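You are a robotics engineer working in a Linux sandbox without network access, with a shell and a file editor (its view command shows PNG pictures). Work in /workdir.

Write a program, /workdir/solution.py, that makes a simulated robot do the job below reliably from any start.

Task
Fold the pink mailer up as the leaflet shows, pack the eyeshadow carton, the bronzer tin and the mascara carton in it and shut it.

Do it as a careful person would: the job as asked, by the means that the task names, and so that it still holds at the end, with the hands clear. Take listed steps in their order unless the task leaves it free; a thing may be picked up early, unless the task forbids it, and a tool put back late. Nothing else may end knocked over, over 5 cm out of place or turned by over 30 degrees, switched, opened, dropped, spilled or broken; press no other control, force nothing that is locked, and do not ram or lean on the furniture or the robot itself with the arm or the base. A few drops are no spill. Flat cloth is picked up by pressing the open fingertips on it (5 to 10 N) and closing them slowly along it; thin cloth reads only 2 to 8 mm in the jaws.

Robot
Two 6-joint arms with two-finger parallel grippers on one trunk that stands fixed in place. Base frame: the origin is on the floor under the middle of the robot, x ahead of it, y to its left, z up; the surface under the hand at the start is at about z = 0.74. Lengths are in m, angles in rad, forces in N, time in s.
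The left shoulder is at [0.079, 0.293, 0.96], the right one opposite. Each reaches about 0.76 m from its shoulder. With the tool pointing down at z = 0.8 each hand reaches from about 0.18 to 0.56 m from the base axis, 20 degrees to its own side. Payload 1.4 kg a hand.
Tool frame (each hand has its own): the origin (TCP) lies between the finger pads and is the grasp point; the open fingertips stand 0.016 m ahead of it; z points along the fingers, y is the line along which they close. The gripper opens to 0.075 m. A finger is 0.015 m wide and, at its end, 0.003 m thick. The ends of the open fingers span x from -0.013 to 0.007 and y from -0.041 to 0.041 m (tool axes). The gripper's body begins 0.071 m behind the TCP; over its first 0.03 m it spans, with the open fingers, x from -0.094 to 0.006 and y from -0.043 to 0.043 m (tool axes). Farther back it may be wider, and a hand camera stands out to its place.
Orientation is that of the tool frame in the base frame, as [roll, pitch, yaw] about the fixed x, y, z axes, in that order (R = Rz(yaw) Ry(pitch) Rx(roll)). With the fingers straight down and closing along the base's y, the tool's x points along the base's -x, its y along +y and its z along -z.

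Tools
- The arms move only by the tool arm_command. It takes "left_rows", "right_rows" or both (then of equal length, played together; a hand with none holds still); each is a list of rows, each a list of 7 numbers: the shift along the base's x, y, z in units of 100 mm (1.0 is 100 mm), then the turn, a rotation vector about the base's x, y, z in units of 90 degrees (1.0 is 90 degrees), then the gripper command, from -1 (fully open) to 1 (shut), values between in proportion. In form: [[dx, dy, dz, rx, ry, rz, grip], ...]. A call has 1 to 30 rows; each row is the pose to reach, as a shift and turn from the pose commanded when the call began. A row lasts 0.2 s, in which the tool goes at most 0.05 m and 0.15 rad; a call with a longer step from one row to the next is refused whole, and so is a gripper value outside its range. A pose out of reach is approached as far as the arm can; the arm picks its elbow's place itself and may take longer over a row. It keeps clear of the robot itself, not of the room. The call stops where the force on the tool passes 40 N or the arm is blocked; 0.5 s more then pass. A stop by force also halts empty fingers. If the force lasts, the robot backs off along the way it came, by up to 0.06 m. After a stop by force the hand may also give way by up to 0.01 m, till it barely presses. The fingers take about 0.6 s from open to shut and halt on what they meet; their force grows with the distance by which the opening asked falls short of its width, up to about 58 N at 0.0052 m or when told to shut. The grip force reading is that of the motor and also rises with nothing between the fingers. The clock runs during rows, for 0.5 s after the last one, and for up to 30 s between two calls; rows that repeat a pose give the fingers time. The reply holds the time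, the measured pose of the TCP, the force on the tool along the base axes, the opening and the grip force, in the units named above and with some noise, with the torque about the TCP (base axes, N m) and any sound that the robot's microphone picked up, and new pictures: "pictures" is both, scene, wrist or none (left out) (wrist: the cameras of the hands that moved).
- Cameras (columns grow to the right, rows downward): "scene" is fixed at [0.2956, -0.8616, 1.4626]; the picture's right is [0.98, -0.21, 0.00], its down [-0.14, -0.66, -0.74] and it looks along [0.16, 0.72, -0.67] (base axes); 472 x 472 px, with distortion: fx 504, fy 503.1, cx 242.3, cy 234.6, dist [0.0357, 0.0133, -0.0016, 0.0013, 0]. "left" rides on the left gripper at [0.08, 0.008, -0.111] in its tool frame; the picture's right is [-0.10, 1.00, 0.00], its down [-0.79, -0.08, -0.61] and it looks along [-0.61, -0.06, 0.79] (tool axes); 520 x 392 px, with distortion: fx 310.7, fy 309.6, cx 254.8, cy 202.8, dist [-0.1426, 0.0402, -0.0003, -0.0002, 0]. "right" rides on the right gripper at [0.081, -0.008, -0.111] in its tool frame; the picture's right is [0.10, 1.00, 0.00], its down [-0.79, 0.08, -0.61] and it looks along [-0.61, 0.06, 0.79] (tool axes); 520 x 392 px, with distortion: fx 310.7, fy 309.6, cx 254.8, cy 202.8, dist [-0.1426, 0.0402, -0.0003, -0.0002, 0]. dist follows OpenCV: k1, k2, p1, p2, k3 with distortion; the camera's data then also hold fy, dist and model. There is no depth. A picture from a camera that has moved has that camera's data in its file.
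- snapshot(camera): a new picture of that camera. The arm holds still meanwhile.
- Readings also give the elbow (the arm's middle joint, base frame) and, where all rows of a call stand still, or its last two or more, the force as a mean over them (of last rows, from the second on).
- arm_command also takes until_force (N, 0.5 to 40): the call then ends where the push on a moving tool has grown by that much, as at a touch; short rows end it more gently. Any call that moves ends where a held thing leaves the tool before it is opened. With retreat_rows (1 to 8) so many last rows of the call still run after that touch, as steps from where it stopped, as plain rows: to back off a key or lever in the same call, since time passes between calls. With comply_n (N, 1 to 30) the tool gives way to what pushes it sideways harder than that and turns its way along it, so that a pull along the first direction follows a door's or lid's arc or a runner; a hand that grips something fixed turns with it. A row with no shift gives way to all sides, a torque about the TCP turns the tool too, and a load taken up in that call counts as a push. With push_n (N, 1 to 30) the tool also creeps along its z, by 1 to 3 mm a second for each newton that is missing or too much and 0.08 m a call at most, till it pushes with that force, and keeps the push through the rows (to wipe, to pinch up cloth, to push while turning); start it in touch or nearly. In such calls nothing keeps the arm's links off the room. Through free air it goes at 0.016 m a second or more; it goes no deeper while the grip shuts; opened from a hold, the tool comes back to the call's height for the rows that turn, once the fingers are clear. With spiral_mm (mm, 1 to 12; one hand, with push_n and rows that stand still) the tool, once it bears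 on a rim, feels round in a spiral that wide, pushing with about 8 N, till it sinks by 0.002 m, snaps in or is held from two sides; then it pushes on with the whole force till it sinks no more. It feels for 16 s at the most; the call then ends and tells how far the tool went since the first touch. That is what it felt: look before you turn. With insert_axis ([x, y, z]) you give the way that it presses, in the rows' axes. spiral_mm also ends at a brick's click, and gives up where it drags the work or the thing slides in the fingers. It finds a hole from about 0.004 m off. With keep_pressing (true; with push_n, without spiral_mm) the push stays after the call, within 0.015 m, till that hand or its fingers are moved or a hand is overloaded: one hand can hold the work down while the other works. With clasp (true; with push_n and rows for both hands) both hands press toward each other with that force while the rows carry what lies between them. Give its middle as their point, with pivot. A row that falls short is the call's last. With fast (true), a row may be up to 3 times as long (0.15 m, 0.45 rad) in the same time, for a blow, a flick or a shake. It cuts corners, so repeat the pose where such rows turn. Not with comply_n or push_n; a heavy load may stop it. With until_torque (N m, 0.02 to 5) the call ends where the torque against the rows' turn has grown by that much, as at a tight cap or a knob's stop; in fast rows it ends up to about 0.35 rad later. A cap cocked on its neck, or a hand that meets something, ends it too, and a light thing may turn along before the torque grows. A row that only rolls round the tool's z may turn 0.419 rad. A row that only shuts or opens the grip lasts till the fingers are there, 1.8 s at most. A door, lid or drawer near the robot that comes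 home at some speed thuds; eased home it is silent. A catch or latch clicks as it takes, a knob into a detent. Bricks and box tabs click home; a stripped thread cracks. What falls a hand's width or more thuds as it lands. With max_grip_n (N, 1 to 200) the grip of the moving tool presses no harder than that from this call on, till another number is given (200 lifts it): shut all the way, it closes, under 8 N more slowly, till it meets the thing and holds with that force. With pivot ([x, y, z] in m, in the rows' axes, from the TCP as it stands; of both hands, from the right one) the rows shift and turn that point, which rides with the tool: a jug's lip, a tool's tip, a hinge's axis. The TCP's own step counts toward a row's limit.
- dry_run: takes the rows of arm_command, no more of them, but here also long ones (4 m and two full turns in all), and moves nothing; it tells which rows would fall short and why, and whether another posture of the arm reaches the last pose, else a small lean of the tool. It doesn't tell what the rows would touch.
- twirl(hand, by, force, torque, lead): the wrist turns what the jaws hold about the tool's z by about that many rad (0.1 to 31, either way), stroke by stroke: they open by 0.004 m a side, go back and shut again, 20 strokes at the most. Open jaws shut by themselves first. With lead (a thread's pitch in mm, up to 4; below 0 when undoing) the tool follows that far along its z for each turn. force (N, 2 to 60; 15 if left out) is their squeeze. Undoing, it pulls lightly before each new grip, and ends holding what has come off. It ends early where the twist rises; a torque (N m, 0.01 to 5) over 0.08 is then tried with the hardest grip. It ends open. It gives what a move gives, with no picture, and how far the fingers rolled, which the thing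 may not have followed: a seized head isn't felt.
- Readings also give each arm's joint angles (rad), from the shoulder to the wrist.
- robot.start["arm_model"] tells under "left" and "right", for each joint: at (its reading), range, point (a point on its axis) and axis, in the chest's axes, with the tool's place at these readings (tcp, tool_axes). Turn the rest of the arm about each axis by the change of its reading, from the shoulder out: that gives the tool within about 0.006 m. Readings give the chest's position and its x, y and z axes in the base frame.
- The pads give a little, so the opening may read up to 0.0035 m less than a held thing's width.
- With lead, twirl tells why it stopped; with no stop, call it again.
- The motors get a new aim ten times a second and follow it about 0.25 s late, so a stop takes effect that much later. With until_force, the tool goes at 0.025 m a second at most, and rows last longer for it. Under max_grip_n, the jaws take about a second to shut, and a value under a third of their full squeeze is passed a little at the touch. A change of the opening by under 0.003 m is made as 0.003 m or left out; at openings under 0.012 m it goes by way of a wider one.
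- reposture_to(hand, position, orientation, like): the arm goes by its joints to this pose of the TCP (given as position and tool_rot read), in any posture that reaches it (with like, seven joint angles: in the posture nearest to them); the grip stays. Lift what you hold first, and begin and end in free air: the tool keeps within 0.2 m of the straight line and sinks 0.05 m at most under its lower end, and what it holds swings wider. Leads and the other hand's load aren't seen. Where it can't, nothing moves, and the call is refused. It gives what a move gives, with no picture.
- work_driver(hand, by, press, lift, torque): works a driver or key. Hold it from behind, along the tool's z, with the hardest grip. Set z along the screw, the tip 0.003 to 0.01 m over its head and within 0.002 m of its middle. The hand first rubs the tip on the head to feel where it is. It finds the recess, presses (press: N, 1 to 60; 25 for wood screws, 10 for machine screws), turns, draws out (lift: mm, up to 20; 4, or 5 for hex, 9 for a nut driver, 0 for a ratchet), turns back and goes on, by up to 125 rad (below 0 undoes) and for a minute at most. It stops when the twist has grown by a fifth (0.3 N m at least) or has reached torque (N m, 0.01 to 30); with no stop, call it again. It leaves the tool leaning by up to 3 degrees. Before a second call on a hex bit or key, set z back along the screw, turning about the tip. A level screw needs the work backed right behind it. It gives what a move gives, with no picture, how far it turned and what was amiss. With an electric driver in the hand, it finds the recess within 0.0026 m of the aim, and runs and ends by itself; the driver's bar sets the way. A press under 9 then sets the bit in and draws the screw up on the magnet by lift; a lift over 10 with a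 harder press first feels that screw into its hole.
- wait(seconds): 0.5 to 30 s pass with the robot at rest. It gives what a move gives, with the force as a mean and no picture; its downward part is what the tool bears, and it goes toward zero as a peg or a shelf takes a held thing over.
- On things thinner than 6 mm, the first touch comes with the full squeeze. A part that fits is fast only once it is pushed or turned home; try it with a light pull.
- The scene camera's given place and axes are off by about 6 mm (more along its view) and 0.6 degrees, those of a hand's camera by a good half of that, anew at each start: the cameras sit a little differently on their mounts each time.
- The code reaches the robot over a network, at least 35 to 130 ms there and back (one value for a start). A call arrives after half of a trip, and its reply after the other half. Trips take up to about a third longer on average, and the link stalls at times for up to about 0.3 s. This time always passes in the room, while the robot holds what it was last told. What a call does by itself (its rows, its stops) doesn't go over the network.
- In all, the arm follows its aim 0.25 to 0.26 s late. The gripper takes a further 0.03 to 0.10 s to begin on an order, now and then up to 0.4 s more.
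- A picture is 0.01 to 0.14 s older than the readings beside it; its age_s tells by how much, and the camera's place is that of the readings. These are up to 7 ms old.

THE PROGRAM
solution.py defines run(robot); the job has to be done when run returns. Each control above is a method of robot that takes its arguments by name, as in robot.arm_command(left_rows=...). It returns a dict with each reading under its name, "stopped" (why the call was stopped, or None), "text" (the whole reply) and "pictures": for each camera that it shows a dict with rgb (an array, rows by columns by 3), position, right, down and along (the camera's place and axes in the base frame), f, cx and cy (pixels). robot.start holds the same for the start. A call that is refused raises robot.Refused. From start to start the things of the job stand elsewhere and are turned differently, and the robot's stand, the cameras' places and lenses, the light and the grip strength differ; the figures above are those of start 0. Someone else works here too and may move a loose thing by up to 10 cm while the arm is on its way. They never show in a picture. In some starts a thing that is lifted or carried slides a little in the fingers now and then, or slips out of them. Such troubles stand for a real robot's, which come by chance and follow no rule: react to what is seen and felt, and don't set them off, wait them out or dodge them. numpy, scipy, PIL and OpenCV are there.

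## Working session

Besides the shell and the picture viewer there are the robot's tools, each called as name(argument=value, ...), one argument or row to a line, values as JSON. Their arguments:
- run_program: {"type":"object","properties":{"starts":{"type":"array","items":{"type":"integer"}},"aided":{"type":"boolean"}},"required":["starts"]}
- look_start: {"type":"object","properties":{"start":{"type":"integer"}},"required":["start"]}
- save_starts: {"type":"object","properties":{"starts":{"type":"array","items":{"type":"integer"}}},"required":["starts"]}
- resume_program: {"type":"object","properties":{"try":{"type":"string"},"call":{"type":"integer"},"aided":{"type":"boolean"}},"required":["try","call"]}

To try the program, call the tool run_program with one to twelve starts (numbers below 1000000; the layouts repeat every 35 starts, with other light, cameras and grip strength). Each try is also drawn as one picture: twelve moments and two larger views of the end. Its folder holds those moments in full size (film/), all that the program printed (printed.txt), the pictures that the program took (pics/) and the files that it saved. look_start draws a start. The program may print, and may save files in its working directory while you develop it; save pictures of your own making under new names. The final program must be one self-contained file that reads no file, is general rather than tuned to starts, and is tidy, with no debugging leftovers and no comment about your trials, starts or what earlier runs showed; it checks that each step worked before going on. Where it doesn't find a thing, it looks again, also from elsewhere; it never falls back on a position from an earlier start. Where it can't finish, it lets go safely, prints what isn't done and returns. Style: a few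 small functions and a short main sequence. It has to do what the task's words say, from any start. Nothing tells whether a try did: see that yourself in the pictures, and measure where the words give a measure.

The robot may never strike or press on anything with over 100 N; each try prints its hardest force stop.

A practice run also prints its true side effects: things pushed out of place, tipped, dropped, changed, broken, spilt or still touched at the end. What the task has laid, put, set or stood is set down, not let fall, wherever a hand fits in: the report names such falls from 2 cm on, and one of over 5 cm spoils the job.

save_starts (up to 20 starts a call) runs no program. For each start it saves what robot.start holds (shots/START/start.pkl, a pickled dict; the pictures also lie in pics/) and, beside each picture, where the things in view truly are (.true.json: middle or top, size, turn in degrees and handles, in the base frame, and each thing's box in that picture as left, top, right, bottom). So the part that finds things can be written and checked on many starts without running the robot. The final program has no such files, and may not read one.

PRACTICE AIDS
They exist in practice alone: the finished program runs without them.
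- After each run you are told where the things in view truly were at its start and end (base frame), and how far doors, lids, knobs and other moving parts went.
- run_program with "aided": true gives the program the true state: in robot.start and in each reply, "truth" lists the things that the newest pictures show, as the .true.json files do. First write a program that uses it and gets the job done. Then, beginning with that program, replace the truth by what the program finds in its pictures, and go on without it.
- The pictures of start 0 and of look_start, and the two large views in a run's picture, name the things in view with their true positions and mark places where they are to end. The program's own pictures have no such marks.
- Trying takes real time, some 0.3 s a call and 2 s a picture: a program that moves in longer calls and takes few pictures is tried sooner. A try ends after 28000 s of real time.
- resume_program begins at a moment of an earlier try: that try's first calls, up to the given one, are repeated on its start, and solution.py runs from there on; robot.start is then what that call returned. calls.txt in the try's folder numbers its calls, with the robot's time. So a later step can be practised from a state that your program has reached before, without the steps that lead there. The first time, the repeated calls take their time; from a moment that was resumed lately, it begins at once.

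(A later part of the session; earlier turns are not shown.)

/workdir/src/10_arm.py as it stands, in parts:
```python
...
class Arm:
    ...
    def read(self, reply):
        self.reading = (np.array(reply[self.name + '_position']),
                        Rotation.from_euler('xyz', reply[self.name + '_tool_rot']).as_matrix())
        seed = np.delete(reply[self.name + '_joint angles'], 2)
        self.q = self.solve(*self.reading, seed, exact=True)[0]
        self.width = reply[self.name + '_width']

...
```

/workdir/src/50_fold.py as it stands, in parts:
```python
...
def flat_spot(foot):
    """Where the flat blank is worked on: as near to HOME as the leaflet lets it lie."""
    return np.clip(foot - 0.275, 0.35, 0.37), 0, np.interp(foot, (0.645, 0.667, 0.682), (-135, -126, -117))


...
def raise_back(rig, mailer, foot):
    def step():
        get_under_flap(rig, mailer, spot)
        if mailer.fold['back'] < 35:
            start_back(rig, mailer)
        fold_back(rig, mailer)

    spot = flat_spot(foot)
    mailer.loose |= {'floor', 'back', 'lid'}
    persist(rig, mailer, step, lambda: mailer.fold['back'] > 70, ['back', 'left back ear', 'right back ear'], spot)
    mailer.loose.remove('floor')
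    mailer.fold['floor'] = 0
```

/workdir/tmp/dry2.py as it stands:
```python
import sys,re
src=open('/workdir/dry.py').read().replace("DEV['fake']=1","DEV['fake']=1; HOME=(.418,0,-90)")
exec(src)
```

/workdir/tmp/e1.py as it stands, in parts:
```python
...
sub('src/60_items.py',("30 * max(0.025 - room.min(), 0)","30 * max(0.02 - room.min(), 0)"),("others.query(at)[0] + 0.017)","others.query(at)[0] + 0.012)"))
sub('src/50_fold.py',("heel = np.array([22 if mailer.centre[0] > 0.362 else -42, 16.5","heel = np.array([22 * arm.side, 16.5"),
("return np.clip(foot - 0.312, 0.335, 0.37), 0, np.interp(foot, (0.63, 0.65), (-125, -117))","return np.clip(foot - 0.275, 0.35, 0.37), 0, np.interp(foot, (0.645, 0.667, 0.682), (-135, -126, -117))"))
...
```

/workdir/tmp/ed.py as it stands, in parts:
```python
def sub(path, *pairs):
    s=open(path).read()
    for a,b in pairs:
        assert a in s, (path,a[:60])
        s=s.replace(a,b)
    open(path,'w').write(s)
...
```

```bash
cd /workdir; cat src/60_items.py src/70_lid.py src/90_main.py
```

```text
# ------------------------------------------------------------------------------ the cosmetics

def teal(view):
    return (view.of_table(view.red) - view.red) / 0.7


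def orange(view):
    return np.minimum(view.red - view.of_table(view.red), view.yellow - view.of_table(view.yellow) + 0.15) / 0.45


def black(view):
    warmth = view.red + view.yellow
    return (np.log(view.of_table(view.light) / view.light) + np.clip(view.of_table(warmth) - warmth, 0, 0.3)) / 1.4


class Item:
    """A thing to pack: its size in m, its colour, and its place in the mailer with the fingers' tilt toward the back wall."""

    def __init__(self, name, size, colour, berth, tilt):
        self.name, self.size, self.colour, self.berth, self.tilt = name, np.array(size), colour, berth, tilt
        self.round = size[0] == size[1]
        rim = np.array([(cos(angle), sin(angle), 0) for angle in range(0, 360, 15)])
        rim /= 1 if self.round else np.abs(rim).max(1)[:, None]
        self.shape = np.vstack([rim / 2, rim / 2 + UP]) * size
        self.pose = None  # x, y and the turn of its long side
        self.packed = False

    def outline(self, pose, scale=1):
        return self.shape * (scale, scale, 1) @ yawed(pose[2]).T + (*pose[:2], TABLE)


def cosmetics():
    return [Item('mascara carton', (0.125, 0.02, 0.019), black, (0, 37), 21),
            Item('eyeshadow carton', (0.078, 0.052, 0.016), teal, (32, -9), -2),
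            Item('bronzer tin', (0.054, 0.054, 0.016), orange, (-46, -9), -2)]


def patches(view, item):
    """The outlines of the compact patches of the item's colour."""
    likeness = item.colour(view)
    for level in (0.3, 0.42, 0.55, 0.7, 0.85):
        mask = cv2.morphologyEx((likeness > level).astype(np.uint8), cv2.MORPH_CLOSE, np.ones((3, 3), np.uint8))
        for contour in cv2.findContours(mask, cv2.RETR_EXTERNAL, cv2.CHAIN_APPROX_SIMPLE)[0]:
            area = cv2.contourArea(contour)
            if area > max(150, 0.75 * cv2.contourArea(cv2.convexHull(contour))) and view.shows(contour[:, 0]).all():
                yield contour[:, 0]


def sight(view, item):
    """The pose at which the item's silhouette matches a patch in the view, or None."""
    ways = np.array([(cos(angle), sin(angle)) for angle in range(0, 360, 15)]).T
    best = (0.0022, None)
    for patch in patches(view, item):
        flat = view.on_plane(patch, TABLE + item.size[2] / 2)
        middle, sides, angle = cv2.minAreaRect(flat[:, :2].astype(np.float32))
        if not 0.8 < max(sides) / item.size[0] < 1.7:
            continue
        scale, extent = np.linalg.norm(flat[0] - view.C) / view.f[0], (patch @ ways).max(0) + 0.5

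        def misfit(x):
            return np.r_[(view.project(item.outline(x[:3])) @ ways).max(0) + x[3] - extent, 2.5 * x[3]]

        for yaw in (angle, angle + 90):
            found = least_squares(misfit, (*middle, yaw, 0), x_scale=(0.001, 0.001, 1, 1), max_nfev=15)
            best = min(best, (scale * np.sqrt(np.mean(found.fun ** 2)), found.x[:3]), key=lambda each: each[0])
    log_sight(view, item, best)
    return best[1]


# from where an open hand looks for things, as written for the right arm
SEARCH = [((0.32, -0.26, 0.99), 0, 10, 105), ((0.31, -0.44, 0.96), 0, 0, 180), ((0.25, -0.39, 0.96), 0, 0, 180),
          ((0.27, -0.43, 0.97), 270, 10, 225), ((0.36, -0.44, 0.97), 0, 0, 210), ((0.27, -0.14, 0.99), 0, 0, 200),
          ((0.48, -0.22, 0.95), 0, 5, 190)]


def note_cloth(rig, view):
    red = from_above(view, view.red - view.yellow > 0.75, TABLE + 0.005) > 0.9
    red = cv2.morphologyEx(red.astype(np.uint8), cv2.MORPH_OPEN, np.ones((3, 3), np.uint8)) > 0
    rig.cloth = cKDTree(np.unique(np.vstack([rig.cloth.data, GRID[red & (GRID[..., 0] > 0.25)]]), axis=0))


def find_items(rig, mailer, items):
    """Looks over both sides of the table till the items are found."""
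    for item in items:
        item.pose = None
    for pose in SEARCH:
        for arm in rig.arms:
            if any(item.pose is None for item in items):
                park(rig, mailer, rig.other(arm))
                travel(rig, arm, mailer, mirrored(arm, *pose), rest=1)
                view = rig.view(arm)
                note_cloth(rig, view)
                for item in items:
                    item.pose = sight(view, item) if item.pose is None else item.pose
    for item in items:
        if item.pose is None:
            raise Trouble(f'the {item.name} is not found')


LEAN = 18  # of a hand that reaches into the mailer


def holding(pose, lean, opening=SHUT, short=0.002):
    """The goal of fingertips that hold an item on the table, with the camera toward the item's turn."""
    ahead = np.array([cos(pose[2]), sin(pose[2]), 0])
    return Goal((*pose[:2], TABLE + 0.004) - short * ahead, leaned(facing(-UP, ahead), lean), opening)


def easy_lean(pose):
    """How far a hand leans at an item: less where its camera would meet the robot, more where it has to stretch."""
    return np.interp(pose[0], (0.28, 0.305, 0.58, 0.65), (-12, LEAN, LEAN, 36))


def overhead(pose):
    """The goal from which a hand's camera sees an item whole."""
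    lean = np.interp(pose[0], (0.4, 0.5, 0.65), (0, 18, 30))
    return raised(holding(pose, lean, OPEN, -0.035 - 0.0024 * lean), 0.14)


def easy_turn(arm, pose):
    """The turn that a hand takes most easily at this place."""
    x, y = arm.points[0, :2] - pose[:2]
    return np.degrees(np.arctan2(y, x)) + 15 * arm.side


def awkward(rig, arm, pose, lean, others):
    """A cost for a hand that holds an item so: for its turn, and for how near it comes to the fixtures or the other items."""
    at, radii = hand_balls(*holding(pose, lean, OPEN)[:3])
    room = np.minimum(off_fixtures(rig, at), others.query(at)[0] + 0.012) - radii
    twist = abs(wrapped(pose[2] - easy_turn(arm, pose)))
    return 30 * max(0.02 - room.min(), 0) + twist / 2000 + 2 * (twist > 98)


def all_but(item, items):
    """The other items that lie on the table, as points."""
    return cKDTree(np.vstack([(9, 9, 9)] + [each.outline(each.pose, scale) for each in items for scale in (0.3, 0.65, 1)
                                            if each is not item and not each.packed]))


def arm_for(rig, item):
    return rig.left if item.pose[1] > 0 else rig.right


def check_held(arm, item):
    if abs(arm.width - item.size[1]) > 0.006:
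        raise Trouble(f'the {item.name} is not in the fingers')


def pick(rig, mailer, item, lean, others):
    """Looks at the item closely, feels for the table beside it and lifts it a little. Returns the arm that holds it."""
    arm = arm_for(rig, item)
    park(rig, mailer, rig.other(arm))
    for _ in range(3):
        travel(rig, arm, mailer, overhead((*item.pose[:2], easy_turn(arm, item.pose))), rest=1)
        before, item.pose = item.pose, sight(rig.view(arm), item)
        if item.pose is None:
            raise Trouble(f'the {item.name} is no longer there')
        if np.linalg.norm(item.pose[:2] - before[:2]) < 0.02:
            break
    easy = easy_turn(arm, item.pose)
    yaws = easy + np.arange(-60, 61, 20) if item.round else easy + wrapped(item.pose[2] + np.array([0, 180]) - easy)
    pose = min(((*item.pose[:2], yaw) for yaw in yaws), key=lambda pose: awkward(rig, arm, pose, lean, others))
    grasp = holding(pose, lean, min(OPEN, item.size[1] + 0.04))
    travel(rig, arm, mailer, raised(grasp, 0.05))
    rig.move({arm: [grasp, raised(grasp, -0.004)._replace(push=-4 * UP)]}, step=0.012, rest=1)
    height = arm.pose()[0][2] - TABLE
    if height > 0.011:
        raise Trouble(f'a finger has landed on the {item.name}')
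    grasp = raised(grasp, height)
    rig.move({arm: [grasp]})
    rig.move({arm: [grasp._replace(opening=SHUT)]}, rest=10, max_grip_n=9)
    rig.move({arm: [raised(grasp, 0.025)._replace(opening=SHUT)]}, rest=1)
    tr(rig, f'picked {item.name} w{arm.width * 1000:.1f} h{height * 1000:.1f}')
    check_held(arm, item)
    arm.load = item.size[0] / 2
    return arm


def set_down(rig, arm, item, goal):
    """Lowers the held item till it rests, a little aside where it lands on something, and takes the hand straight up."""
    height = 0.01
    for x, y in ((0, 0), (-4, 0), (-8, 0), (-4, 9), (-4, -9), (0, 0)):
        spot = goal._replace(p=goal.p + np.array([x, y, 0]) / 1000)
        rig.move({arm: [raised(spot, height + 0.01)]})
        rig.move({arm: [raised(spot, -0.002), raised(spot, -0.002)._replace(push=-2.5 * UP)]}, step=0.006, rest=1)
        height = arm.pose()[0][2] - goal.p[2]
        tr(rig, f'set {item.name} w{arm.width * 1000:.1f} e{((arm.pose()[0] - spot.p) * 1000).round()}')
        check_held(arm, item)
        if height < 0.011:
            break
    loose = raised(spot, height)._replace(opening=arm.width + 0.007)
    rig.move({arm: [loose._replace(opening=SHUT), loose]}, rest=3)
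    arm.load = 0
    rig.move({arm: [raised(loose, 0.025), raised(loose, 0.1)]}, step=0.012)


def gap_to(points, item, pose):
    return points.query(item.outline(pose)[:, :points.m])[0].min()


def free_spot(rig, item, needed, others):
    """The nearest pose for an item on a bit of table that is neither needed nor taken."""
    arm = arm_for(rig, item)

    def cost(pose):
        lacks = np.array([0.032, 0.022, 0.02]) - [gap_to(points, item, pose) for points in (needed, others, rig.cloth)]
        return (np.linalg.norm(pose[:2] - item.pose[:2]) + np.maximum(lacks, 0) @ (40, 200, 200)
                + sum(awkward(rig, arm, pose, lean, others) for lean in {easy_lean(item.pose), LEAN}))

    return min(((x, -arm.side * y, arm.side * yaw) for x in np.arange(0.315, 0.56, 0.015) for y in np.arange(0.3, 0.56, 0.015)
                for yaw in (150, 180, 215, 250)), key=cost)


def shift_item(rig, mailer, item, needed, others):
    lean = easy_lean(item.pose)
    spot = free_spot(rig, item, needed, others)
    set_down(rig, pick(rig, mailer, item, lean, others), item, holding(spot, lean))


def make_room(rig, mailer, items, poses):
    """Moves aside the items that are in the way of the mailer in these poses or of the hands, or hard to reach."""
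    x, y = np.moveaxis(GRID, -1, 0)
    lanes = GRID[(np.abs(x - 0.42) < 0.07) & (np.abs(y) < 0.315)]
    needed = cKDTree(np.vstack([lanes] + [each.surface()[::3, :2] for each in poses]))
    for _ in range(8):
        find_items(rig, mailer, items)
        item = next((item for item in items if gap_to(needed, item, item.pose) < 0.016 or abs(easy_lean(item.pose) - LEAN) > 8), None)
        tr(rig, 'items ' + ' '.join(str((i.pose * (1000, 1000, 1)).round()) for i in items))
        if not item:
            return
        try:
            shift_item(rig, mailer, item, needed, all_but(item, items))
        except Trouble as trouble:
            tr(rig, f'TROUBLE {trouble}')
            withdraw(rig)
    raise Trouble(f'the {item.name} stays in the way')


def clear_table(rig, mailer, items, foot):
    make_room(rig, mailer, items, drag_way(mailer, flat_spot(foot), foot) + [mailer.laid(*HOME), mailer.laid(*WIDE)])
    look(rig, mailer)


def look_inside(rig, arm, mailer, item):
    """Looks into the mailer from above, for an outline about the item's berth with more of its colour inside than outside."""
    over = overhead((*mailer.world((item.berth[0], -16, 0))[:2], mailer.yaw + 90 - 90 * arm.side))
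    rig.move({arm: [over._replace(opening=arm.opening), over]}, rest=2)
    view = rig.view(arm)
    likeness = item.colour(view)

    def along_rim(shift, margin):
        pose = (*mailer.world((*item.berth, 0) + shift)[:2], mailer.yaw)
        top = np.split(item.outline(pose), 2)[1]
        outward = np.split(item.shape / item.size, 2)[0] @ mailer.R.T
        return sample(likeness, view.project(top + 2 * margin * outward + CARD / 1000 * UP)[None])

    shifts = np.array([(u, v, 0) for u in range(-21, 22, 3) for v in range(-15, 16, 3)])
    inner, outer = (np.array([along_rim(shift, margin)[0] for shift in shifts]) for margin in (-0.003, 0.004))
    contrast = np.percentile(inner, 35, axis=1) - np.percentile(outer, 35, axis=1)
    item.packed = contrast.max() > 0.45
    if item.packed:
        item.berth = item.berth + shifts[(inner - outer).mean(1).argmax(), :2]
    log_sight(view, item, (0, None))
    tr(rig, f'inside {item.name} {contrast.max():.2f} {item.berth}')


def put_in(rig, mailer, item, items):
    """Takes the item in from the front, so that the wrist stays off the lid's edge, and sets it beside the ones before it."""
    def goal(height=0, tilt=item.tilt):
        level = holding((*mailer.world((*item.berth, 0))[:2], mailer.yaw + 90 - 90 * arm.side), LEAN)
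        level = raised(level, CARD / 1000 + item.size[1] / 2 * abs(sin(tilt)) + height)
        return level._replace(R=turn(mailer.R[:, 0] * np.radians(tilt)) @ level.R)

    for neighbour in items:
        if neighbour.packed and item.round and neighbour.berth[1] < 15:
            item.berth = ((neighbour.berth[0] - 500 * neighbour.size[0] - 82) / 2, item.berth[1])
    make_room(rig, mailer, [each for each in items if not each.packed], [mailer])
    arm = pick(rig, mailer, item, LEAN, all_but(item, items))
    rig.move({arm: [raised(Goal(*arm.pose()), 0.04)]})
    slanted = max(item.tilt, 12)
    travel(rig, arm, mailer, aside(mailer, goal(0.125, slanted), (0, -25 - item.berth[1], 0)))
    check_held(arm, item)
    rig.move({arm: [goal(0.085, slanted), goal(0.035, slanted)]})
    set_down(rig, arm, item, goal())
    look_inside(rig, arm, mailer, item)


def pack(rig, mailer, item, items):
    persist(rig, mailer, lambda: put_in(rig, mailer, item, items), lambda: item.packed, spot=HOME)


# ------------------------------------------------------------------------------ the lid

def hold_box(rig, arm, mailer):
    """The other hand pinches the front wall and presses the box down by it."""
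    holder = rig.other(arm)
    loose = place(mailer, (39 * holder.side, -56.5, 36), leaned(sided(holder, 0, 0, 0), 38), 0.03)
    travel(rig, holder, mailer, raised(loose, 0.07), max_grip_n=30)
    rig.move({holder: [loose]})
    rig.move({holder: [loose._replace(opening=SHUT)]}, rest=5)
    hold = loose._replace(opening=SHUT, push=-12 * UP)
    rig.move({holder: [hold]})
    return hold


def leave_box(rig, holder, hold):
    loose = Goal(hold.p, hold.R, 0.03)
    rig.move({holder: [loose._replace(opening=SHUT), loose]}, rest=2)
    rig.move({holder: [loose._replace(p=loose.p - 0.03 * loose.R[:, 2] + 0.03 * UP)]})


WING_AIMS = ((0, 180, 59, 273), (45, 185, 59, 278), (95, 165, 58, 255), (150, 139, 70, 236))


def fold_wing(rig, arm, mailer):
    name = arm.name + ' wing'

    def goal(angle, force=0, gap=0):
        give = {name: angle, 'lid': mailer.fold['lid'] + 2 * force * cos(angle)}
        return behind(mailer, give, name, (131 * arm.side, 174), sided(arm, *between(angle, WING_AIMS)), force, gap)

    hold = hold_box(rig, arm, mailer)
    first = goal(min(mailer.fold[name], 60), 0, 16)
    travel(rig, arm, mailer, aside(mailer, first, (45 * arm.side, 0, 20)), max_grip_n=30)
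    push_along(rig, arm, [first] + [goal(angle, 2.4) for angle in np.linspace(mailer.fold[name], 152, 9)], hold)
    tr(rig, name + ' ' + where(arm, mailer))
    rig.wait(8)
    path = [goal(angle) for angle in (125, 105, 85, 70)]
    push_along(rig, arm, path + [aside(mailer, path[-1], (60 * arm.side, 0, 20))], hold)
    mailer.fold[name] = 90
    leave_box(rig, rig.other(arm), hold)


def fold_flap(rig, arm, mailer):
    """Takes the tuck flap by its corner and bends it forward, while the lid leans back a little."""
    def goal(lid, flap, opening=SHUT, back=0):
        R, t = (each[NAMES.index('flap')] for each in mailer.folded({'lid': lid, 'flap': flap}).frames())
        axes = facing(R @ (-arm.side * sin(48), -cos(48), 0), R @ (arm.side * cos(48), -sin(48), 0))
        return Goal(t + R @ (25 * arm.side, 273, 0) / 1000 - back * axes[:, 2], axes, opening)

    hold = hold_box(rig, arm, mailer)
    lid, flap = mailer.fold['lid'], mailer.fold['flap']
    travel(rig, arm, mailer, goal(lid, flap, 0.05, 0.07), max_grip_n=25)
    rig.move({arm: [goal(lid, flap, 0.05)]})
    rig.move({arm: [goal(lid, flap)]}, rest=5)
    rig.move({arm: [goal(min(78 - angle, -angle / 8), angle) for angle in np.linspace(flap, 104, 5)[1:]]})
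    tr(rig, f'flap bent {arm.width * 1000:.1f} ' + where(arm, mailer))
    rig.wait(8)
    rig.move({arm: [goal(-12, 80), goal(-4, 60)]})
    rig.move({arm: [goal(-4, 60, 0.03)]}, rest=2)
    rig.move({arm: [goal(-4, 60, 0.03, 0.06)]})
    mailer.fold.update(lid=-4, flap=57)
    leave_box(rig, rig.other(arm), hold)


def fold_lid_edges(rig, mailer):
    for arm in rig.arms:
        name = arm.name + ' wing'
        persist(rig, mailer, lambda: fold_wing(rig, arm, mailer), lambda: mailer.fold[name] > 83, [name], HOME)
    persist(rig, mailer, lambda: fold_flap(rig, rig.right, mailer), lambda: mailer.fold['flap'] > 45, ['lid', 'flap'], HOME)


# as the lid comes down: its angle, the flap's, the fingers' tilt toward the back, and the rear fingertip's gap to the lid
TUCK = ((0, 56, 8, 16), (8, 80, 5, 12), (16, 102, 2, 5), (27, 116, 2, 0), (40, 120, 10, 0), (52, 120, 22, 0), (65, 118, 33, 0))
# and from there on: the lid's angle, the fingers' tilt, their opening and the force
DOWN = ((69, 20, 0.05, 4), (72, 0, 0.06, 5), (80, -3, 0.065, 7), (90, -3, 0.065, 12))


def tilted(arm, mailer, tilt):
    """The line from the front fingertip to the rear one, and the hand's axes."""
    across = mailer.R @ (0, cos(tilt), sin(tilt))
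    return across, leaned(facing(np.cross(across, mailer.R[:, 0]), arm.side * mailer.R[:, 0]), 25)


def over_corner(arm, mailer, lid, flap, tilt, gap):
    """The goal of two fingertips that straddle the corner between lid and flap."""
    bent, (across, axes) = mailer.folded({'lid': lid, 'flap': flap}), tilted(arm, mailer, tilt)
    front, normal = bent.on('flap', (-35 * arm.side, 277, -2)), bent.frames()[0][NAMES.index('lid'), :, 2]
    opening = (bent.on('lid', (0, 237, -2 - gap)) - front) @ normal / (across @ normal)
    return Goal(front + across * opening / 2, axes, opening, -3 * UP)


def on_lid(arm, mailer, lid, tilt, opening, force):
    across, axes = tilted(arm, mailer, tilt)
    rear = mailer.folded({'lid': lid}).on('lid', (-35 * arm.side, 205, -2))
    return Goal(rear - across * opening / 2, axes, opening, -force * UP)


def shut_lid(rig, arm, mailer):
    """Pinches the flap in and brings the lid down with it, while the other hand backs the box."""
    other, lid = rig.other(arm), mailer.fold['lid']
    stop = place(mailer, (62 * other.side, 62, 22), sided(other, 199, 59, 288))
    away = [aside(mailer, stop, (0, 9, 0)), aside(mailer, stop, (45 * other.side, 22, 12))]
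    travel(rig, other, mailer, away[1])
    rig.move({other: [away[0], stop]})
    path = [over_corner(arm, mailer, max(angle, lid + 2 * k), *rest) for k, (angle, *rest) in enumerate(TUCK) if lid < 55]
    path += [on_lid(arm, mailer, *knot) for knot in DOWN]
    travel(rig, arm, mailer, aside(mailer, path[0], (0, 0, 25)), max_grip_n=30)
    rig.move({arm: path}, step=0.008)
    tr(rig, 'lid down ' + where(arm, mailer))
    rig.wait(10)
    rig.move({arm: [aside(mailer, path[-1], (0, 0, height)) for height in (2, 70)]})
    mailer.fold.update(lid=90, flap=90)
    rig.move({other: away})


def shut(rig, mailer):
    persist(rig, mailer, lambda: shut_lid(rig, rig.right, mailer), lambda: mailer.fold['back'] + mailer.fold['lid'] > 174 and mailer.fold['flap'] > 78,
            ['lid', 'flap'], HOME)


# ------------------------------------------------------------------------------ the job

def steps(rig, mailer, items, foot):
    return [('making room for the blank', lambda: clear_table(rig, mailer, items, foot)),
            ('the front wall', lambda: raise_front(rig, mailer, foot)),
            ('the back wall', lambda: raise_back(rig, mailer, foot)),
            ('the ears', lambda: turn_ears_in(rig, mailer)),
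            ('the outer side walls', lambda: raise_sides(rig, mailer)),
            ('the inner side walls', lambda: lock_sides(rig, mailer)),
            *((f'packing the {item.name}', lambda item=item: pack(rig, mailer, item, items)) for item in items),
            ("the lid's wings and flap", lambda: fold_lid_edges(rig, mailer)),
            ('shutting the lid', lambda: shut(rig, mailer))]


def run(robot):
    rig, todo = Rig(robot), [('the whole job', None)]
    try:
        mailer, foot = calibrate(rig)
        todo = steps(rig, mailer, cosmetics(), foot)
        while todo:
            todo[0][1]()
            todo.pop(0)
        print('The mailer is folded, packed and shut.')
    except Trouble as trouble:
        withdraw(rig)
        print(f'Stopped, as {trouble}. Not done: ' + ', '.join(name for name, _ in todo) + '.')
```

```bash
cd /workdir; cat dev.py dry2.py; cat tmp/ed.py; ls runs | tail -12
```

```text
# ---- development harness (not part of the final program)
import pickle, os, time
np.set_printoptions(suppress=True, linewidth=200)
class Counter:
    def __init__(s, robot, n=0):
        s.r, s.n, s.start, s.Refused, s.truth = robot, n, robot.start, robot.Refused, {}
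        s.note(robot.start)
    def note(s, r):
        for t in (r.get('truth') or []) if isinstance(r, dict) else []:
            s.truth[t['name'].replace('pink mailer ', '')] = dict(t, n=s.n)
    def __getattr__(s, name):
        f = getattr(s.r, name)
        def call(**kw):
            s.n += 1
            r = f(**kw); s.note(r)
            return r
        return call
def pack_state(o):
    if isinstance(o, Arm): return ('Arm', o.name)
    return o
DEV = dict(frame=None)
def save(rig, mailer, tag, **extra):
    state = dict(n=rig.robot.n, arms={a.name: dict(vars(a)) for a in rig.arms}, mailer=dict(vars(mailer)), extra=extra, truth=rig.robot.truth, reply=dict(rig.reply, pictures={}), dev=DEV, cloth=rig.cloth.data)
    pickle.dump(state, open(f'{tag}.ckpt', 'wb')); print(f'[{tag} call {rig.robot.n} t={rig.reply["time"]:.0f}]')
def restore(state, robot=None):
    rig = Rig.__new__(Rig); rig.robot = robot
    for n in ('left', 'right'):
        a = Arm.__new__(Arm); vars(a).update(state['arms'][n]); setattr(rig, n, a)
        a.load=getattr(a,'load',0)
    rig.arms = (rig.left, rig.right); rig.reply = state['reply']; rig.clicks = 0; rig.cloth = cKDTree(state.get('cloth', [(9., 9.)])); DEV.update(state.get('dev', {}))
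    m = Mailer(0, 0, 0); vars(m).update(state['mailer'])
    return rig, m
def load(robot, path):
    state = pickle.load(open('/workdir/runs/' + path + '.ckpt', 'rb'))
    c = Counter(robot, state['n']); c.truth = {**state['truth'], **c.truth}
    rig, m = restore(state, c); rig.extra = state['extra']
    d = np.abs(np.array(robot.start['right_position']) - state['reply']['right_position']).max() if 'right_position' in robot.start else -1
    if d > 5e-4: print('RESUME MISMATCH', d)
    return rig, m
def short(n): return ''.join(w[0].upper() for w in n.split()) if ' ' in n else n
SHOWN = {}
LOGF = open('log.txt', 'w') if __name__ != 'solution' and 'Fake' not in globals() and not os.getcwd().startswith('/workdir/tmp') and os.getcwd() != '/workdir' else open(os.devnull, 'w')
def say(*a):
    print(*a, file=LOGF, flush=True)
def changes(rig):
    T = rig.robot.truth; m = T.get('pink mailer'); out = []
    now = {'': (m['centre'][0] * 1000, m['centre'][1] * 1000, m['centre'][2] * 1000 - 741, m['yaw'], m['tilt'])} if m else {}
    now.update({short(n): (t['now'],) for n, t in sorted(T.items()) if 'now' in t})
    now.update({n[:4]: (*np.multiply(t['centre'], 1000) - (0, 0, 740), t['yaw'], t['tilt']) for n, t in T.items() if 'carton' in n or 'tin' in n})
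        if np.abs(np.subtract(v, SHOWN.get(k, 0))).max() > 1.6: SHOWN[k] = v; out.append((k + '=' if k else '@') + ','.join(f'{x:.0f}' for x in v))
    return ' '.join(out)
def tr(rig, tag=''):
    say(f'{rig.robot.n}', tag, changes(rig))
    if tag.startswith('TROUBLE'): print(rig.robot.n, tag[:110])
def where(arm, m):
    p, a = m.local(arm.pose()[0]), m.local(arm.pose(arm.aim)[0])
    return f"{arm.name[0]}{p.round(0)} e{(p - a).round(0)}"
def slim(v): return dict(rgb=cv2.imencode('.png', v.rgb)[1], C=v.C.copy(), R=v.R.copy(), f=v.f, middle=v.middle, dist=v.dist, pivot=v.pivot.copy(), joints=getattr(v, 'joints', None))
def log_look(rig, m, views, creases):
    pickle.dump(dict(views=[slim(v) for v in views], mailer=copy.deepcopy(vars(m)), creases=list(creases), truth=copy.deepcopy(rig.robot.truth), n=rig.robot.n, frame=DEV['frame']), open(f'look{rig.robot.n:04d}.pkl', 'wb'))
def log_sight(view, item, best):
    DEV['k'] = DEV.get('k', 0) + 1
    pickle.dump(dict(views=[slim(view)], item=item.name, best=best), open(f'sight{DEV["k"]:03d}.pkl', 'wb'))
def log_survey(rig, m, sightings):
    t = rig.robot.truth.get('pink mailer')
    if t: DEV['frame'] = (np.array(t['centre'][:2]) - m.centre[:2], t['yaw'] - m.yaw); say('frame', DEV['frame'])
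    pickle.dump(dict(views=[slim(s['view']) for s in sightings], mailer=vars(m)), open('survey.pkl', 'wb'))
def errors_of(m, T, n, frame):
    t = T.get('pink mailer'); out = []
    if t and frame: out = ['err %.0f,%.0f,%.1f' % (*(m.centre[:2] + frame[0] - t['centre'][:2]) * 1000, wrapped(m.yaw - t['yaw']))]
    if t and abs(m.fold['floor'] - t['tilt']) > 3: out.append(f"tip:{m.fold['floor']:.0f}/{t['tilt']:.0f}")
    for name in NAMES[1:]:
        t = T.get(tname(name))
        if t and n - t['n'] < 3 and abs(m.fold[name] - t['now']) > 3.5: out.append(f"{short(tname(name))}:{m.fold[name]:.0f}/{t['now']:.0f}")
    return ' '.join(out)
def report(rig, m):
    tr(rig, '== %.0f,%.0f,%.0f ' % (*m.centre[:2] * 1000, m.yaw) + (errors_of(m, rig.robot.truth, rig.robot.n, DEV['frame']) if DEV['frame'] else ' '.join(f'{short(k)}={m.fold[k]:.0f}' for k in sorted(m.loose))) + ' |')
def go(robot, resume=None, last=99):
    "the job from a checkpoint on, with a checkpoint after each step"
    if resume:
        rig, m = load(robot, resume); k, foot = rig.extra['k'], rig.extra['foot']
    else:
        rig = Rig(Counter(robot)); m, foot = calibrate(rig); k = 0; say('foot', foot); save(rig, m, 's0', k=0, foot=foot)
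    items = cosmetics()
    for j, it in enumerate(items): it.packed = k > 6 + j
    for i, (name, step) in enumerate(steps(rig, m, items, foot)):
        if k <= i <= last:
            say('#', name)
            try: step()
            except Trouble as t: print('FAILED', name, t); say('FAILED', t); withdraw(rig); return
            save(rig, m, f's{i + 1}', k=i + 1, foot=foot)
    print('DONE')
class Fake:
    "an ideal robot, for checking code and reach offline"
    class Refused(Exception): pass
    def __init__(s, rig):
        s.rig, s.n, s.truth, s.t = rig, 0, __import__('collections').defaultdict(lambda: dict(now=0)), 0; s.cmd = {a.name: a.commanded for a in rig.arms}; s.w = {a.name: a.width for a in rig.arms}; s.trace = []
    def arm_command(s, **kw):
        s.n += 1; r = dict(s.rig.reply, stopped=None, text=''); n = 0
        for a in s.rig.arms:
            rows = kw.get(a.name + '_rows')
            if rows:
                n = len(rows); X = np.vstack([np.zeros(7), rows]); st = np.linalg.norm(np.diff(X[:, :3], axis=0), axis=1).max() / 10
                an = max(np.linalg.norm(turn_of(turn(b[3:6] * np.pi / 2) @ turn(c[3:6] * np.pi / 2).T)) for b, c in zip(X, X[1:]))
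                if st > .05 or an > .15: print('STEP', st, an)
                p, R = a.chain(a.aim)[:2]; r[a.name + '_position'] = p; r[a.name + '_tool_rot'] = Rotation.from_matrix(R).as_euler('xyz')
                r[a.name + '_joint angles'] = np.insert(a.aim, 2, 0); r[a.name + '_width'] = a.opening or getattr(s,'grip',0) or .0025
        s.t += n * .2 + .5; r['time'] = s.t
        return r
    def wait(s, seconds): return s.rig.reply
    def reposture_to(s, **k): return s.rig.reply
    def snapshot(s, camera): return pickle.load(open('/workdir/shots/0/start.pkl', 'rb'))
_way = Arm.way_to
def way_checked(self, goal, count):
    out = _way(self, goal, count); p, R = self.pose(self.aim); e = np.linalg.norm(p - goal.p); an = np.degrees(np.linalg.norm(turn_of(R @ goal.R.T)))
    if e > .004 or an > 1.5: (print if isinstance(DEV.get('fake'), int) else say)(f'IK {self.name} {e * 1000:.0f}mm {an:.0f}deg', goal.p.round(3), self.aim.round(2))
    return out
Arm.way_to = way_checked
OFFSET = np.array([-0.0125, -0.0005, 0])
def tname(n): return {'front': 'front wall', 'back': 'back wall', 'flap': 'tuck flap'}.get(n, n.replace(' wing', ' lid wing'))
def force(a):
    p,R,P,A=a.chain(a.q); J=np.cross(A,p+R@TIP-P); W=1/(a.FRICTION*a.STIFFNESS)
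    return np.linalg.lstsq(J*W[:,None],(a.sent-a.q)/a.FRICTION,rcond=None)[0]
def heard(rig): return str([t for t in rig.reply['text'].split('\n') if not re.match('(time|left|right|chest)', t)] + [k for k in rig.reply if not re.match('(time|left|right|chest|text|stopped|pictures|truth)', k)])
def tab(rig, arm):
    T=rig.robot.truth; a,b,c=[T.get(arm.name+' '+k,dict(now=0))['now'] for k in ('outer wall','wall top','inner wall')]
    return f"w{arm.width*1000:.1f} a{a:.1f} b{b:.1f} u{98.3+71.1*cos(a)+6.7*cos(a+b)+72*cos(a+b+c):.1f} z{71.1*sin(a)+6.7*sin(a+b)+72*sin(a+b+c):.1f} c{rig.clicks}"
# self-collision margins of commanded poses over several calibrations: python3 dry2.py first last [ckpts]
import sys,os,inspect
exec(open('/workdir/geom.py').read()); os.chdir('/workdir/tmp'); DEV['fake']=None
def tr(rig,s=''):
    if s.startswith('TROUBLE'): import traceback; print(TAG,s, [f'{f.name}:{f.lineno}' for f in traceback.extract_tb(sys.exc_info()[2])]); raise StopIteration
def track(*a): pass
report=log_look=log_sight=note_cloth=track
press_home_=press_home
def press_home(rig,arm,m):
    pinch = astride(arm, m, 85, 17, 103, 17, 16, 35)
    rig.move({arm:[pinch,aside(m, pinch, (0, 0, -7))._replace(push=-31 * UP, at=np.array([0, 0, -0.084])),pinch]})
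def sight(view,item): RIG.robot.grip=item.size[1]; return np.array(POS[item.name])
def set_down(rig,arm,item,goal,f=set_down): f(rig,arm,item,goal); POS[item.name]=(*goal.p[:2],180)
def look_inside(rig,arm,m,item,f=look_inside): b=item.berth; f(rig,arm,m,item); rig.robot.grip=0; item.packed=True; item.berth=b
Rig.view=lambda s,a: V0
V0=View(start(0)['pictures']['left'])
NC=len(_box((62,102),(-25,25),(-152,-112)))+len(_box((-15,70),(-8,8),(-141,-129))); V=int(os.environ.get('V',0)); _follow=Rig.follow; W={}
def follow(self,knots,*aa,**kw):
    st=[f for f in inspect.stack()[1:7] if f.function not in ('move','push_along','travel','take_hold','let_go','park','<lambda>','<listcomp>')]
    tv=any(f.function=='travel' for f in inspect.stack()[1:3])
    site=f'{st[0].function}:{st[0].lineno}'+('T' if tv else '')
    Q={a:(a.sent,a.opening) for a in self.arms}; seq=[]
    for k in knots:
        n=5 if tv else 1
        seq+=[{a:((Q[a][0]+(k[a][0]-Q[a][0])*(j+1)/n,k[a][1]) if a in k else Q[a]) for a in self.arms} for j in range(n)]; Q=seq[-1]
    for c in seq[::-1][::1 if tv else 2]:
        S=[cloud(a,*c[a],False) for a in self.arms]; A,B=S
        TA,TB=cKDTree(A[0]),cKDTree(B[0])
        o=dict(hands=min(TA.query(B[0][::3],distance_upper_bound=.08)[0].min()*1000,TA.query(B[2])[0].min()*1000-38,TB.query(A[2])[0].min()*1000-38,cKDTree(A[2]).query(B[2])[0].min()*1000-76)-20)
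        for a,s in zip(self.arms,S):
            if a in knots[0]: o[a.name[0]+'body']=min(platform(s[0][:-NC]).min(),platform(s[2]).min()-35)-15-6; o[a.name[0]+'cam']=platform(s[0][-NC:]).min()-15+12
        for key,v in o.items():
            if v<LIM: d=W.setdefault((site,key),{}); d[TAG]=min(d.get(TAG,1e3),v); V and v<V and print(site,key,round(v),[(M.local(a.chain(c[a][0])[0]).round(),c[a][0].round(2)) for a in self.arms],M.centre.round(3))
    return _follow(self,knots,*aa,**kw)
Rig.follow=follow; LIM=int(os.environ.get('LIM',18))
first,last=int(sys.argv[1]),int(sys.argv[2])
for TAG in sys.argv[3:] or ['068_0','068_17','068_15','068_10','068_4','068_31','066_19']:
    state=pickle.load(open('/workdir/runs/'+TAG.replace('_','_start')+'/s0.ckpt','rb')); RIG,M=restore(state); foot=state['extra']['foot']; RIG.robot=Fake(RIG); TAG=TAG.split('_')[1]
    POS={k:(*state['truth'][k]['centre'][:2],state['truth'][k]['yaw']) for k in ('mascara carton','eyeshadow carton','bronzer tin')}
    if first>1: M=M.laid(*(flat_spot(foot) if first<4 else HOME if first in (4,) or first>6 else WIDE))
    if 'AT' in os.environ: M=M.laid(*[float(x) for x in os.environ['AT'].split(',')])
    E=[n for n in NAMES if 'ear' in n]; S=[n for n in NAMES if 'wall' in n]
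    for k,f in ((2,dict(front=86)),(3,dict(back=88)),(4,dict.fromkeys(E,90)),(5,{'left outer wall':13,'right outer wall':13}),(6,dict.fromkeys(S,90)),(10,{'left wing':90,'right wing':90,'flap':56})):
        if first>=k: M.fold.update(f)
    if first==3: M.fold.update({n:-30 for n in E},front=77)
    try:
        park(RIG,M)
        for i,(name,step) in enumerate(steps(RIG,M,cosmetics(),foot)):
            if first<=i<=last: step()
    except StopIteration: pass
for (site,key),d in W.items(): print(site,key,' '.join(f'{t}:{v:.0f}' for t,v in d.items()))
def sub(path, *pairs):
    s=open(path).read()
    for a,b in pairs:
        assert a in s, (path,a[:60])
        s=s.replace(a,b)
    open(path,'w').write(s)
def cut(path,a,b,new):
    s=open(path).read(); i=s.index(a); j=s.index(b,i) if b else len(s); open(path,'w').write(s[:i]+new+s[j:])
066_start0
066_start15
066_start17
066_start19
067_start19
068_start0
068_start10
068_start15
068_start17
068_start31
068_start4
069_start17
```

```bash
cd /workdir; echo 'def run(robot): go(robot)' > exp.py
python3 - <<'E'
exec(open('tmp/ed.py').read())
sub('src/50_fold.py',
("    spot = flat_spot(foot)\n    mailer.loose |=", "    spot = np.clip(foot - 0.312, 0.335, 0.37), 0, np.interp(foot, (0.63, 0.65), (-125, -117))\n    mailer.loose |="))
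E
./mk.sh; cat mk.sh; cat geom.py; (LIM=22 python3 dry2.py 2 2 068_10 068_15 068_0 > tmp/d2.txt &  LIM=24 V=8 python3 dry2.py 5 5 068_0 068_17 > tmp/d5.txt; wait); cat tmp/d2.txt; tail -30 tmp/d5.txt; nproc
```

```text
#!/bin/bash
cd /workdir; cat src/[1-9]*.py dev.py ${1:-exp.py} > solution.py; python3 -c "import solution"
exec(open('/workdir/off.py').read())
from scipy.spatial import cKDTree
def _box(x,y,z,s=9):
    g=[np.linspace(a,b,max(2,int((b-a)/s)+2)) for a,b in (x,y,z)]; P=np.stack(np.meshgrid(*g),-1).reshape(-1,3)
    return P[((P==[x[0],y[0],z[0]])|(P==[x[1],y[1],z[1]])).any(1)]
def _finger():
    P=[]
    for d in (0,4,8,13,19,26,33,40,47,54,60,66,72,80,88,98):
        x0=np.interp(d,[0,46,59,66,72],[-5,-44,-59,-74,-92]); t=np.interp(d,[0,20,40,60,88],[2,5.5,10,18,27])
        for x in np.linspace(x0,5.5,max(2,int((5.5-x0)/8)+2)):
            P+=[(x,0,-d),(x,t,-d)]
        P+=[(x0,t/2,-d),(5.5,t/2,-d)]
    return np.array(P)
FING=_finger()
_a=np.linspace(0,2*np.pi,16,endpoint=False)
BODY=np.vstack([_box((-95,6),(-44,44),(-116,-84)),[(-45+30*np.cos(a),30*np.sin(a),z) for a in _a for z in np.arange(-120,-215,-10)],_box((-15,70),(-8,8),(-141,-129)),_box((62,102),(-25,25),(-152,-112))])
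def cloud(a,q,w,true=True):
    p,R,P,A=a.true_chain(q+a.sag(q),a.error) if true else a.chain(q)
    if not true: p=p+R@TIP
    F=FING+(0,w*500,0); H=np.vstack([F,F*(1,-1,1),BODY])
    links=np.vstack([np.linspace(P[i],P[j],n) for i,j,n in ((2,3,14),(3,4,5))]+[[P[3]+A[3]*.015,P[3]-A[3]*.015]])
    return p+H@R.T/1000, -H[:,2]*(np.arange(len(H))<2*len(F))+200*(np.arange(len(H))>=2*len(F)), links
DT=np.array([cv2.distanceTransform(1-p.mask,cv2.DIST_L2,5) for p in PANELS.values()])
def panel_dist(m,P,skip=()):
    R,t=m.frames(); X=np.einsum('kji,knj->kni',R,P[None]-t[:,None])*1000
    u=np.clip(np.round(X[...,0]+260),0,519).astype(int); v=np.clip(np.round(X[...,1]+140),0,459).astype(int)
    out=np.hypot(X[...,0]+260-u,X[...,1]+140-v); D=np.hypot(DT[np.arange(len(R))[:,None],v,u]+np.where(out>1,out,0),X[...,2])-1.5
    for s in skip: D[NAMES.index(s)]=1e3
    return D
def platform(P): return np.hypot(np.maximum(P[:,0]-.14,0),np.maximum(np.maximum(P[:,2]-.915,.80-P[:,2]),0))*1000
def clearances(m,items,skip=(),tip=25):
    "items: list of (arm, goal, seed q). Returns dict of clearances in mm"
    out={}; sent=[]; qs=[]
    for a,g,q0 in items:
        g=Goal(*g); a.lead=np.zeros(6); q,e=a.solve(g.p,g.R,q0); a.aim=q; s=a.aim_at(q,np.array(g.push,float),g.at); n=a.name[0]; qs.append(q)
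        P,depth,links=cloud(a,q,g.opening); far=depth>tip
        D=panel_dist(m,P[far],skip); k=D.min(1).argmin(); out[n+':'+short(NAMES[k])]=D.min()
        out[n+':table']=min((P[far,2].min()-TABLE)*1000+5,(links[:,2].min()-TABLE)*1000-40)
        out[n+':linkcard']=panel_dist(m,links).min()-38
        S=cloud(a,s,g.opening,False); sent.append(S)
        out[n+':plat']=min(platform(S[0]).min(),platform(S[2]).min()-35)-15
        out[n+':lim']=np.minimum(s-a.range[:,0],a.range[:,1]-s).min()*150-e*3000
        if len(items)>1: sent.append((P,depth,links))
    if len(items)>1:
        d=[]
        for A,B in ((sent[0],sent[2]),(sent[1],sent[3])):
            TA,TB=cKDTree(A[0]),cKDTree(B[0]); d.append(min(TA.query(B[0][::2])[0].min()*1000,TA.query(B[2])[0].min()*1000-38,TB.query(A[2])[0].min()*1000-38,cKDTree(A[2]).query(B[2])[0].min()*1000-76))
        out['hands']=min(d)-20
    return out,qs
def brief(c,lim=25): return ' '.join(f'{k}={v:.0f}' for k,v in sorted(c.items(),key=lambda x:x[1]) if v<lim)
def fresh():
    rig=Rig(type('R',(),dict(start=start(19)))); return rig
def picture(m,items,eyes=((-.1,-.5,1.1),(.36,0,1.7),(.36,-.9,.85)),f=900):
    ims=[]
    for eye in eyes:
        eye=np.array(eye,float); look=m.centre+(0,0,.08); z=unit(look-eye); x=unit(np.cross(z,UP if abs(z[2])<.95 else (1,0,0))); y=np.cross(z,x)
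        v=View(dict(rgb=np.zeros((420,520,3),np.uint8),position=eye,right=x,down=y,along=z,f=f*np.linalg.norm(look-eye),cx=260,cy=210)); im=np.full((420,520,3),255,np.uint8)
        for n,p in PANELS.items(): cv2.polylines(im,[v.project(m.on(n,np.c_[p.outline,0*p.outline[:,0]])).round().astype(np.int32)],True,(150,80,220),1,cv2.LINE_AA)
        for (a,g,q),col in zip(items,((200,60,0),(0,130,0))):
            P,d,l=cloud(a,a.solve(g[0],g[1],q)[0],Goal(*g).opening)
            for uv in v.project(P): cv2.circle(im,tuple(np.round(uv).astype(int)),0,col,-1)
            for uv in v.project(l): cv2.circle(im,tuple(np.round(uv).astype(int)),int(f*.035),col,1)
        ims.append(im)
    return ims
if False:
    rig,m=restore(pickle.load(open('runs/011_start19/cal.ckpt','rb'))); L,a=rig.arms
    for t,w in ((15,.03),(20,.03),(25,.03)):
        R=m.R@facing((0,sin(t),-cos(t)),(1,0,0)); p=m.world([50,-135.2,20])+R@[0,np.sign(R[:,1]@m.R[:,1])*w/2,0]
        print(t,brief(clearances(m,[(a,(p,R,w),a.q)])[0]))
    for f,h,N,C,u,t,w in (((.25,-.15,-1),(-70,10,3),23,12,30,4,.075),((.6,0,-.8),(-35,15,3),20,9,40,10,.045)):
      for th in (0,5,15):
        R=m.R@facing((0,sin(t),-cos(t)),(1,0,0)); p=m.folded({'front':th}).on('front',(u,-127.2,-1.5))+R@[0,np.sign(R[:,1]@m.R[:,1])*w/2,0]; F=m.R@[0,C,0]
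        print(th,brief(clearances(m,[(a,(p,R,w,F),a.q),(L,(m.world(h),m.R@facing(f,(0,-1,0)),0,-N*UP-.6*F),L.q)])[0],60))
def aimed(az,tilt,cam):
    "fingers tilted from straight down by tilt toward azimuth az (0=+u, 90=+v); camera toward azimuth cam"
    return turn(np.radians(tilt)*np.array([sin(az),-cos(az),0]))@facing((0,0,-1),(cos(cam),sin(cam),0))
def score(frames,x,xcs=(.345,.385),show=False,cap=22,tip=25):
    tot=[]
    for xc in xcs:
        m0=Mailer(xc,0,-90); qs=None
        for m,goals,*skip in frames(m0,x):
            if qs is None: qs=[SEED[a.name] for a,g in goals]
            c,qs=clearances(m,[(a,g,q) for (a,g),q in zip(goals,qs)],skip[0] if skip else (),tip); tot+=list(c.values())
            if show: print('  ',xc,brief(c,cap))
    tot=np.minimum(tot,cap+10); return -np.log(np.sum(np.exp(-(tot-tot.min())/5)))*5+tot.min()
def optimise(frames,x0,sig,n=150,pen=None,seed=0,**kw):
    rng=np.random.default_rng(seed); x=np.array(x0,float); sig=np.array(sig,float); f=lambda x:score(frames,x,**kw)-(pen(x) if pen else 0); best=f(x); s=1
    for i in range(n):
        y=x+s*sig*rng.normal(size=len(x))*(rng.random(len(x))<.5); v=f(y)
        if v>best: x,best=y,v; s=min(s*1.3,1.5)
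        else: s=max(s*.95,.15)
    print('best',round(best,1),x.round().tolist()); score(frames,x.round(),show=True,**kw); return x.round()
RIG=fresh(); LA,RA=RIG.arms
SEED={'right':np.array([.5,.5,1.5,.9,1.57,0]),'left':np.array([-.5,.5,1.5,.9,1.57,0])}
if abs(np.linalg.norm(LA.chain(SEED['left'])[0][1])>.4): SEED['left'][0]*=-1
def opt2(fr,x0,sig,n=60,bonus={},pen=None,xcs=(.36,.385),tip=14,cap=14,seed=0):
    "like optimise, with a bonus for panels that are meant to be near"
    def f(x,show=False):
        tot=[]; txt={}
        for xc in xcs:
            for m,goals,*skip in fr(Mailer(xc,0,-90),x):
                qs=[SEED[a.name] for a,g in goals]
                c,qs=clearances(m,[(a,g,q) for (a,g),q in zip(goals,qs)],list(bonus)+list(skip[0] if skip else ()),tip)
                for b,w in bonus.items():
                    if w is None: continue
                    a,g=goals[0]; P,d,_=cloud(a,qs[0],Goal(*g).opening); c['*'+short(b)]=panel_dist(m,P[d>tip])[NAMES.index(b)].min()*2+w
                tot+=list(c.values())
                for k,v in c.items(): txt[k]=min(v,txt.get(k,1e3))
        if show: return brief(txt,cap)
        tot=np.minimum(tot,cap+8); return -np.log(np.sum(np.exp(-(tot-tot.min())/4)))*4+tot.min()-(pen(x) if pen else 0)
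    rng=np.random.default_rng(seed); x=np.array(x0,float); sig=np.array(sig,float); best=f(x); s=1
    for i in range(n):
        y=x+s*sig*rng.normal(size=len(x))*(rng.random(len(x))<.6); v=f(y)
        if v>best: x,best=y,v; s=min(s*1.3,1.5)
        else: s=max(s*.96,.2)
    x=x.round(); print([int(k) for k in x],f(x,True),flush=True); return x
carry:95 lbody 10:17
lock_side:133 hands 1 [(array([-85., -47., -25.]), array([ 0.63,  0.85,  1.72,  0.54,  1.42, -0.85])), (array([62., -3., 55.]), array([0.64, 0.55, 1.94, 0.2 , 1.85, 0.57]))] [0.418 0.    0.74 ]
lock_side:133 hands 7 [(array([-85., -47., -25.]), array([ 0.63,  0.85,  1.72,  0.54,  1.42, -0.85])), (array([62., -3., 59.]), array([0.62, 0.52, 1.98, 0.14, 1.78, 0.57]))] [0.418 0.    0.74 ]
lock_side:133 hands 0:1 17:10
press_home:11 hands 0:19
lock_side:138 hands 0:14 17:20
press_home:11 rcam 0:22
lock_side:137 hands 0:15
press_home:11 lcam 17:22
2
```

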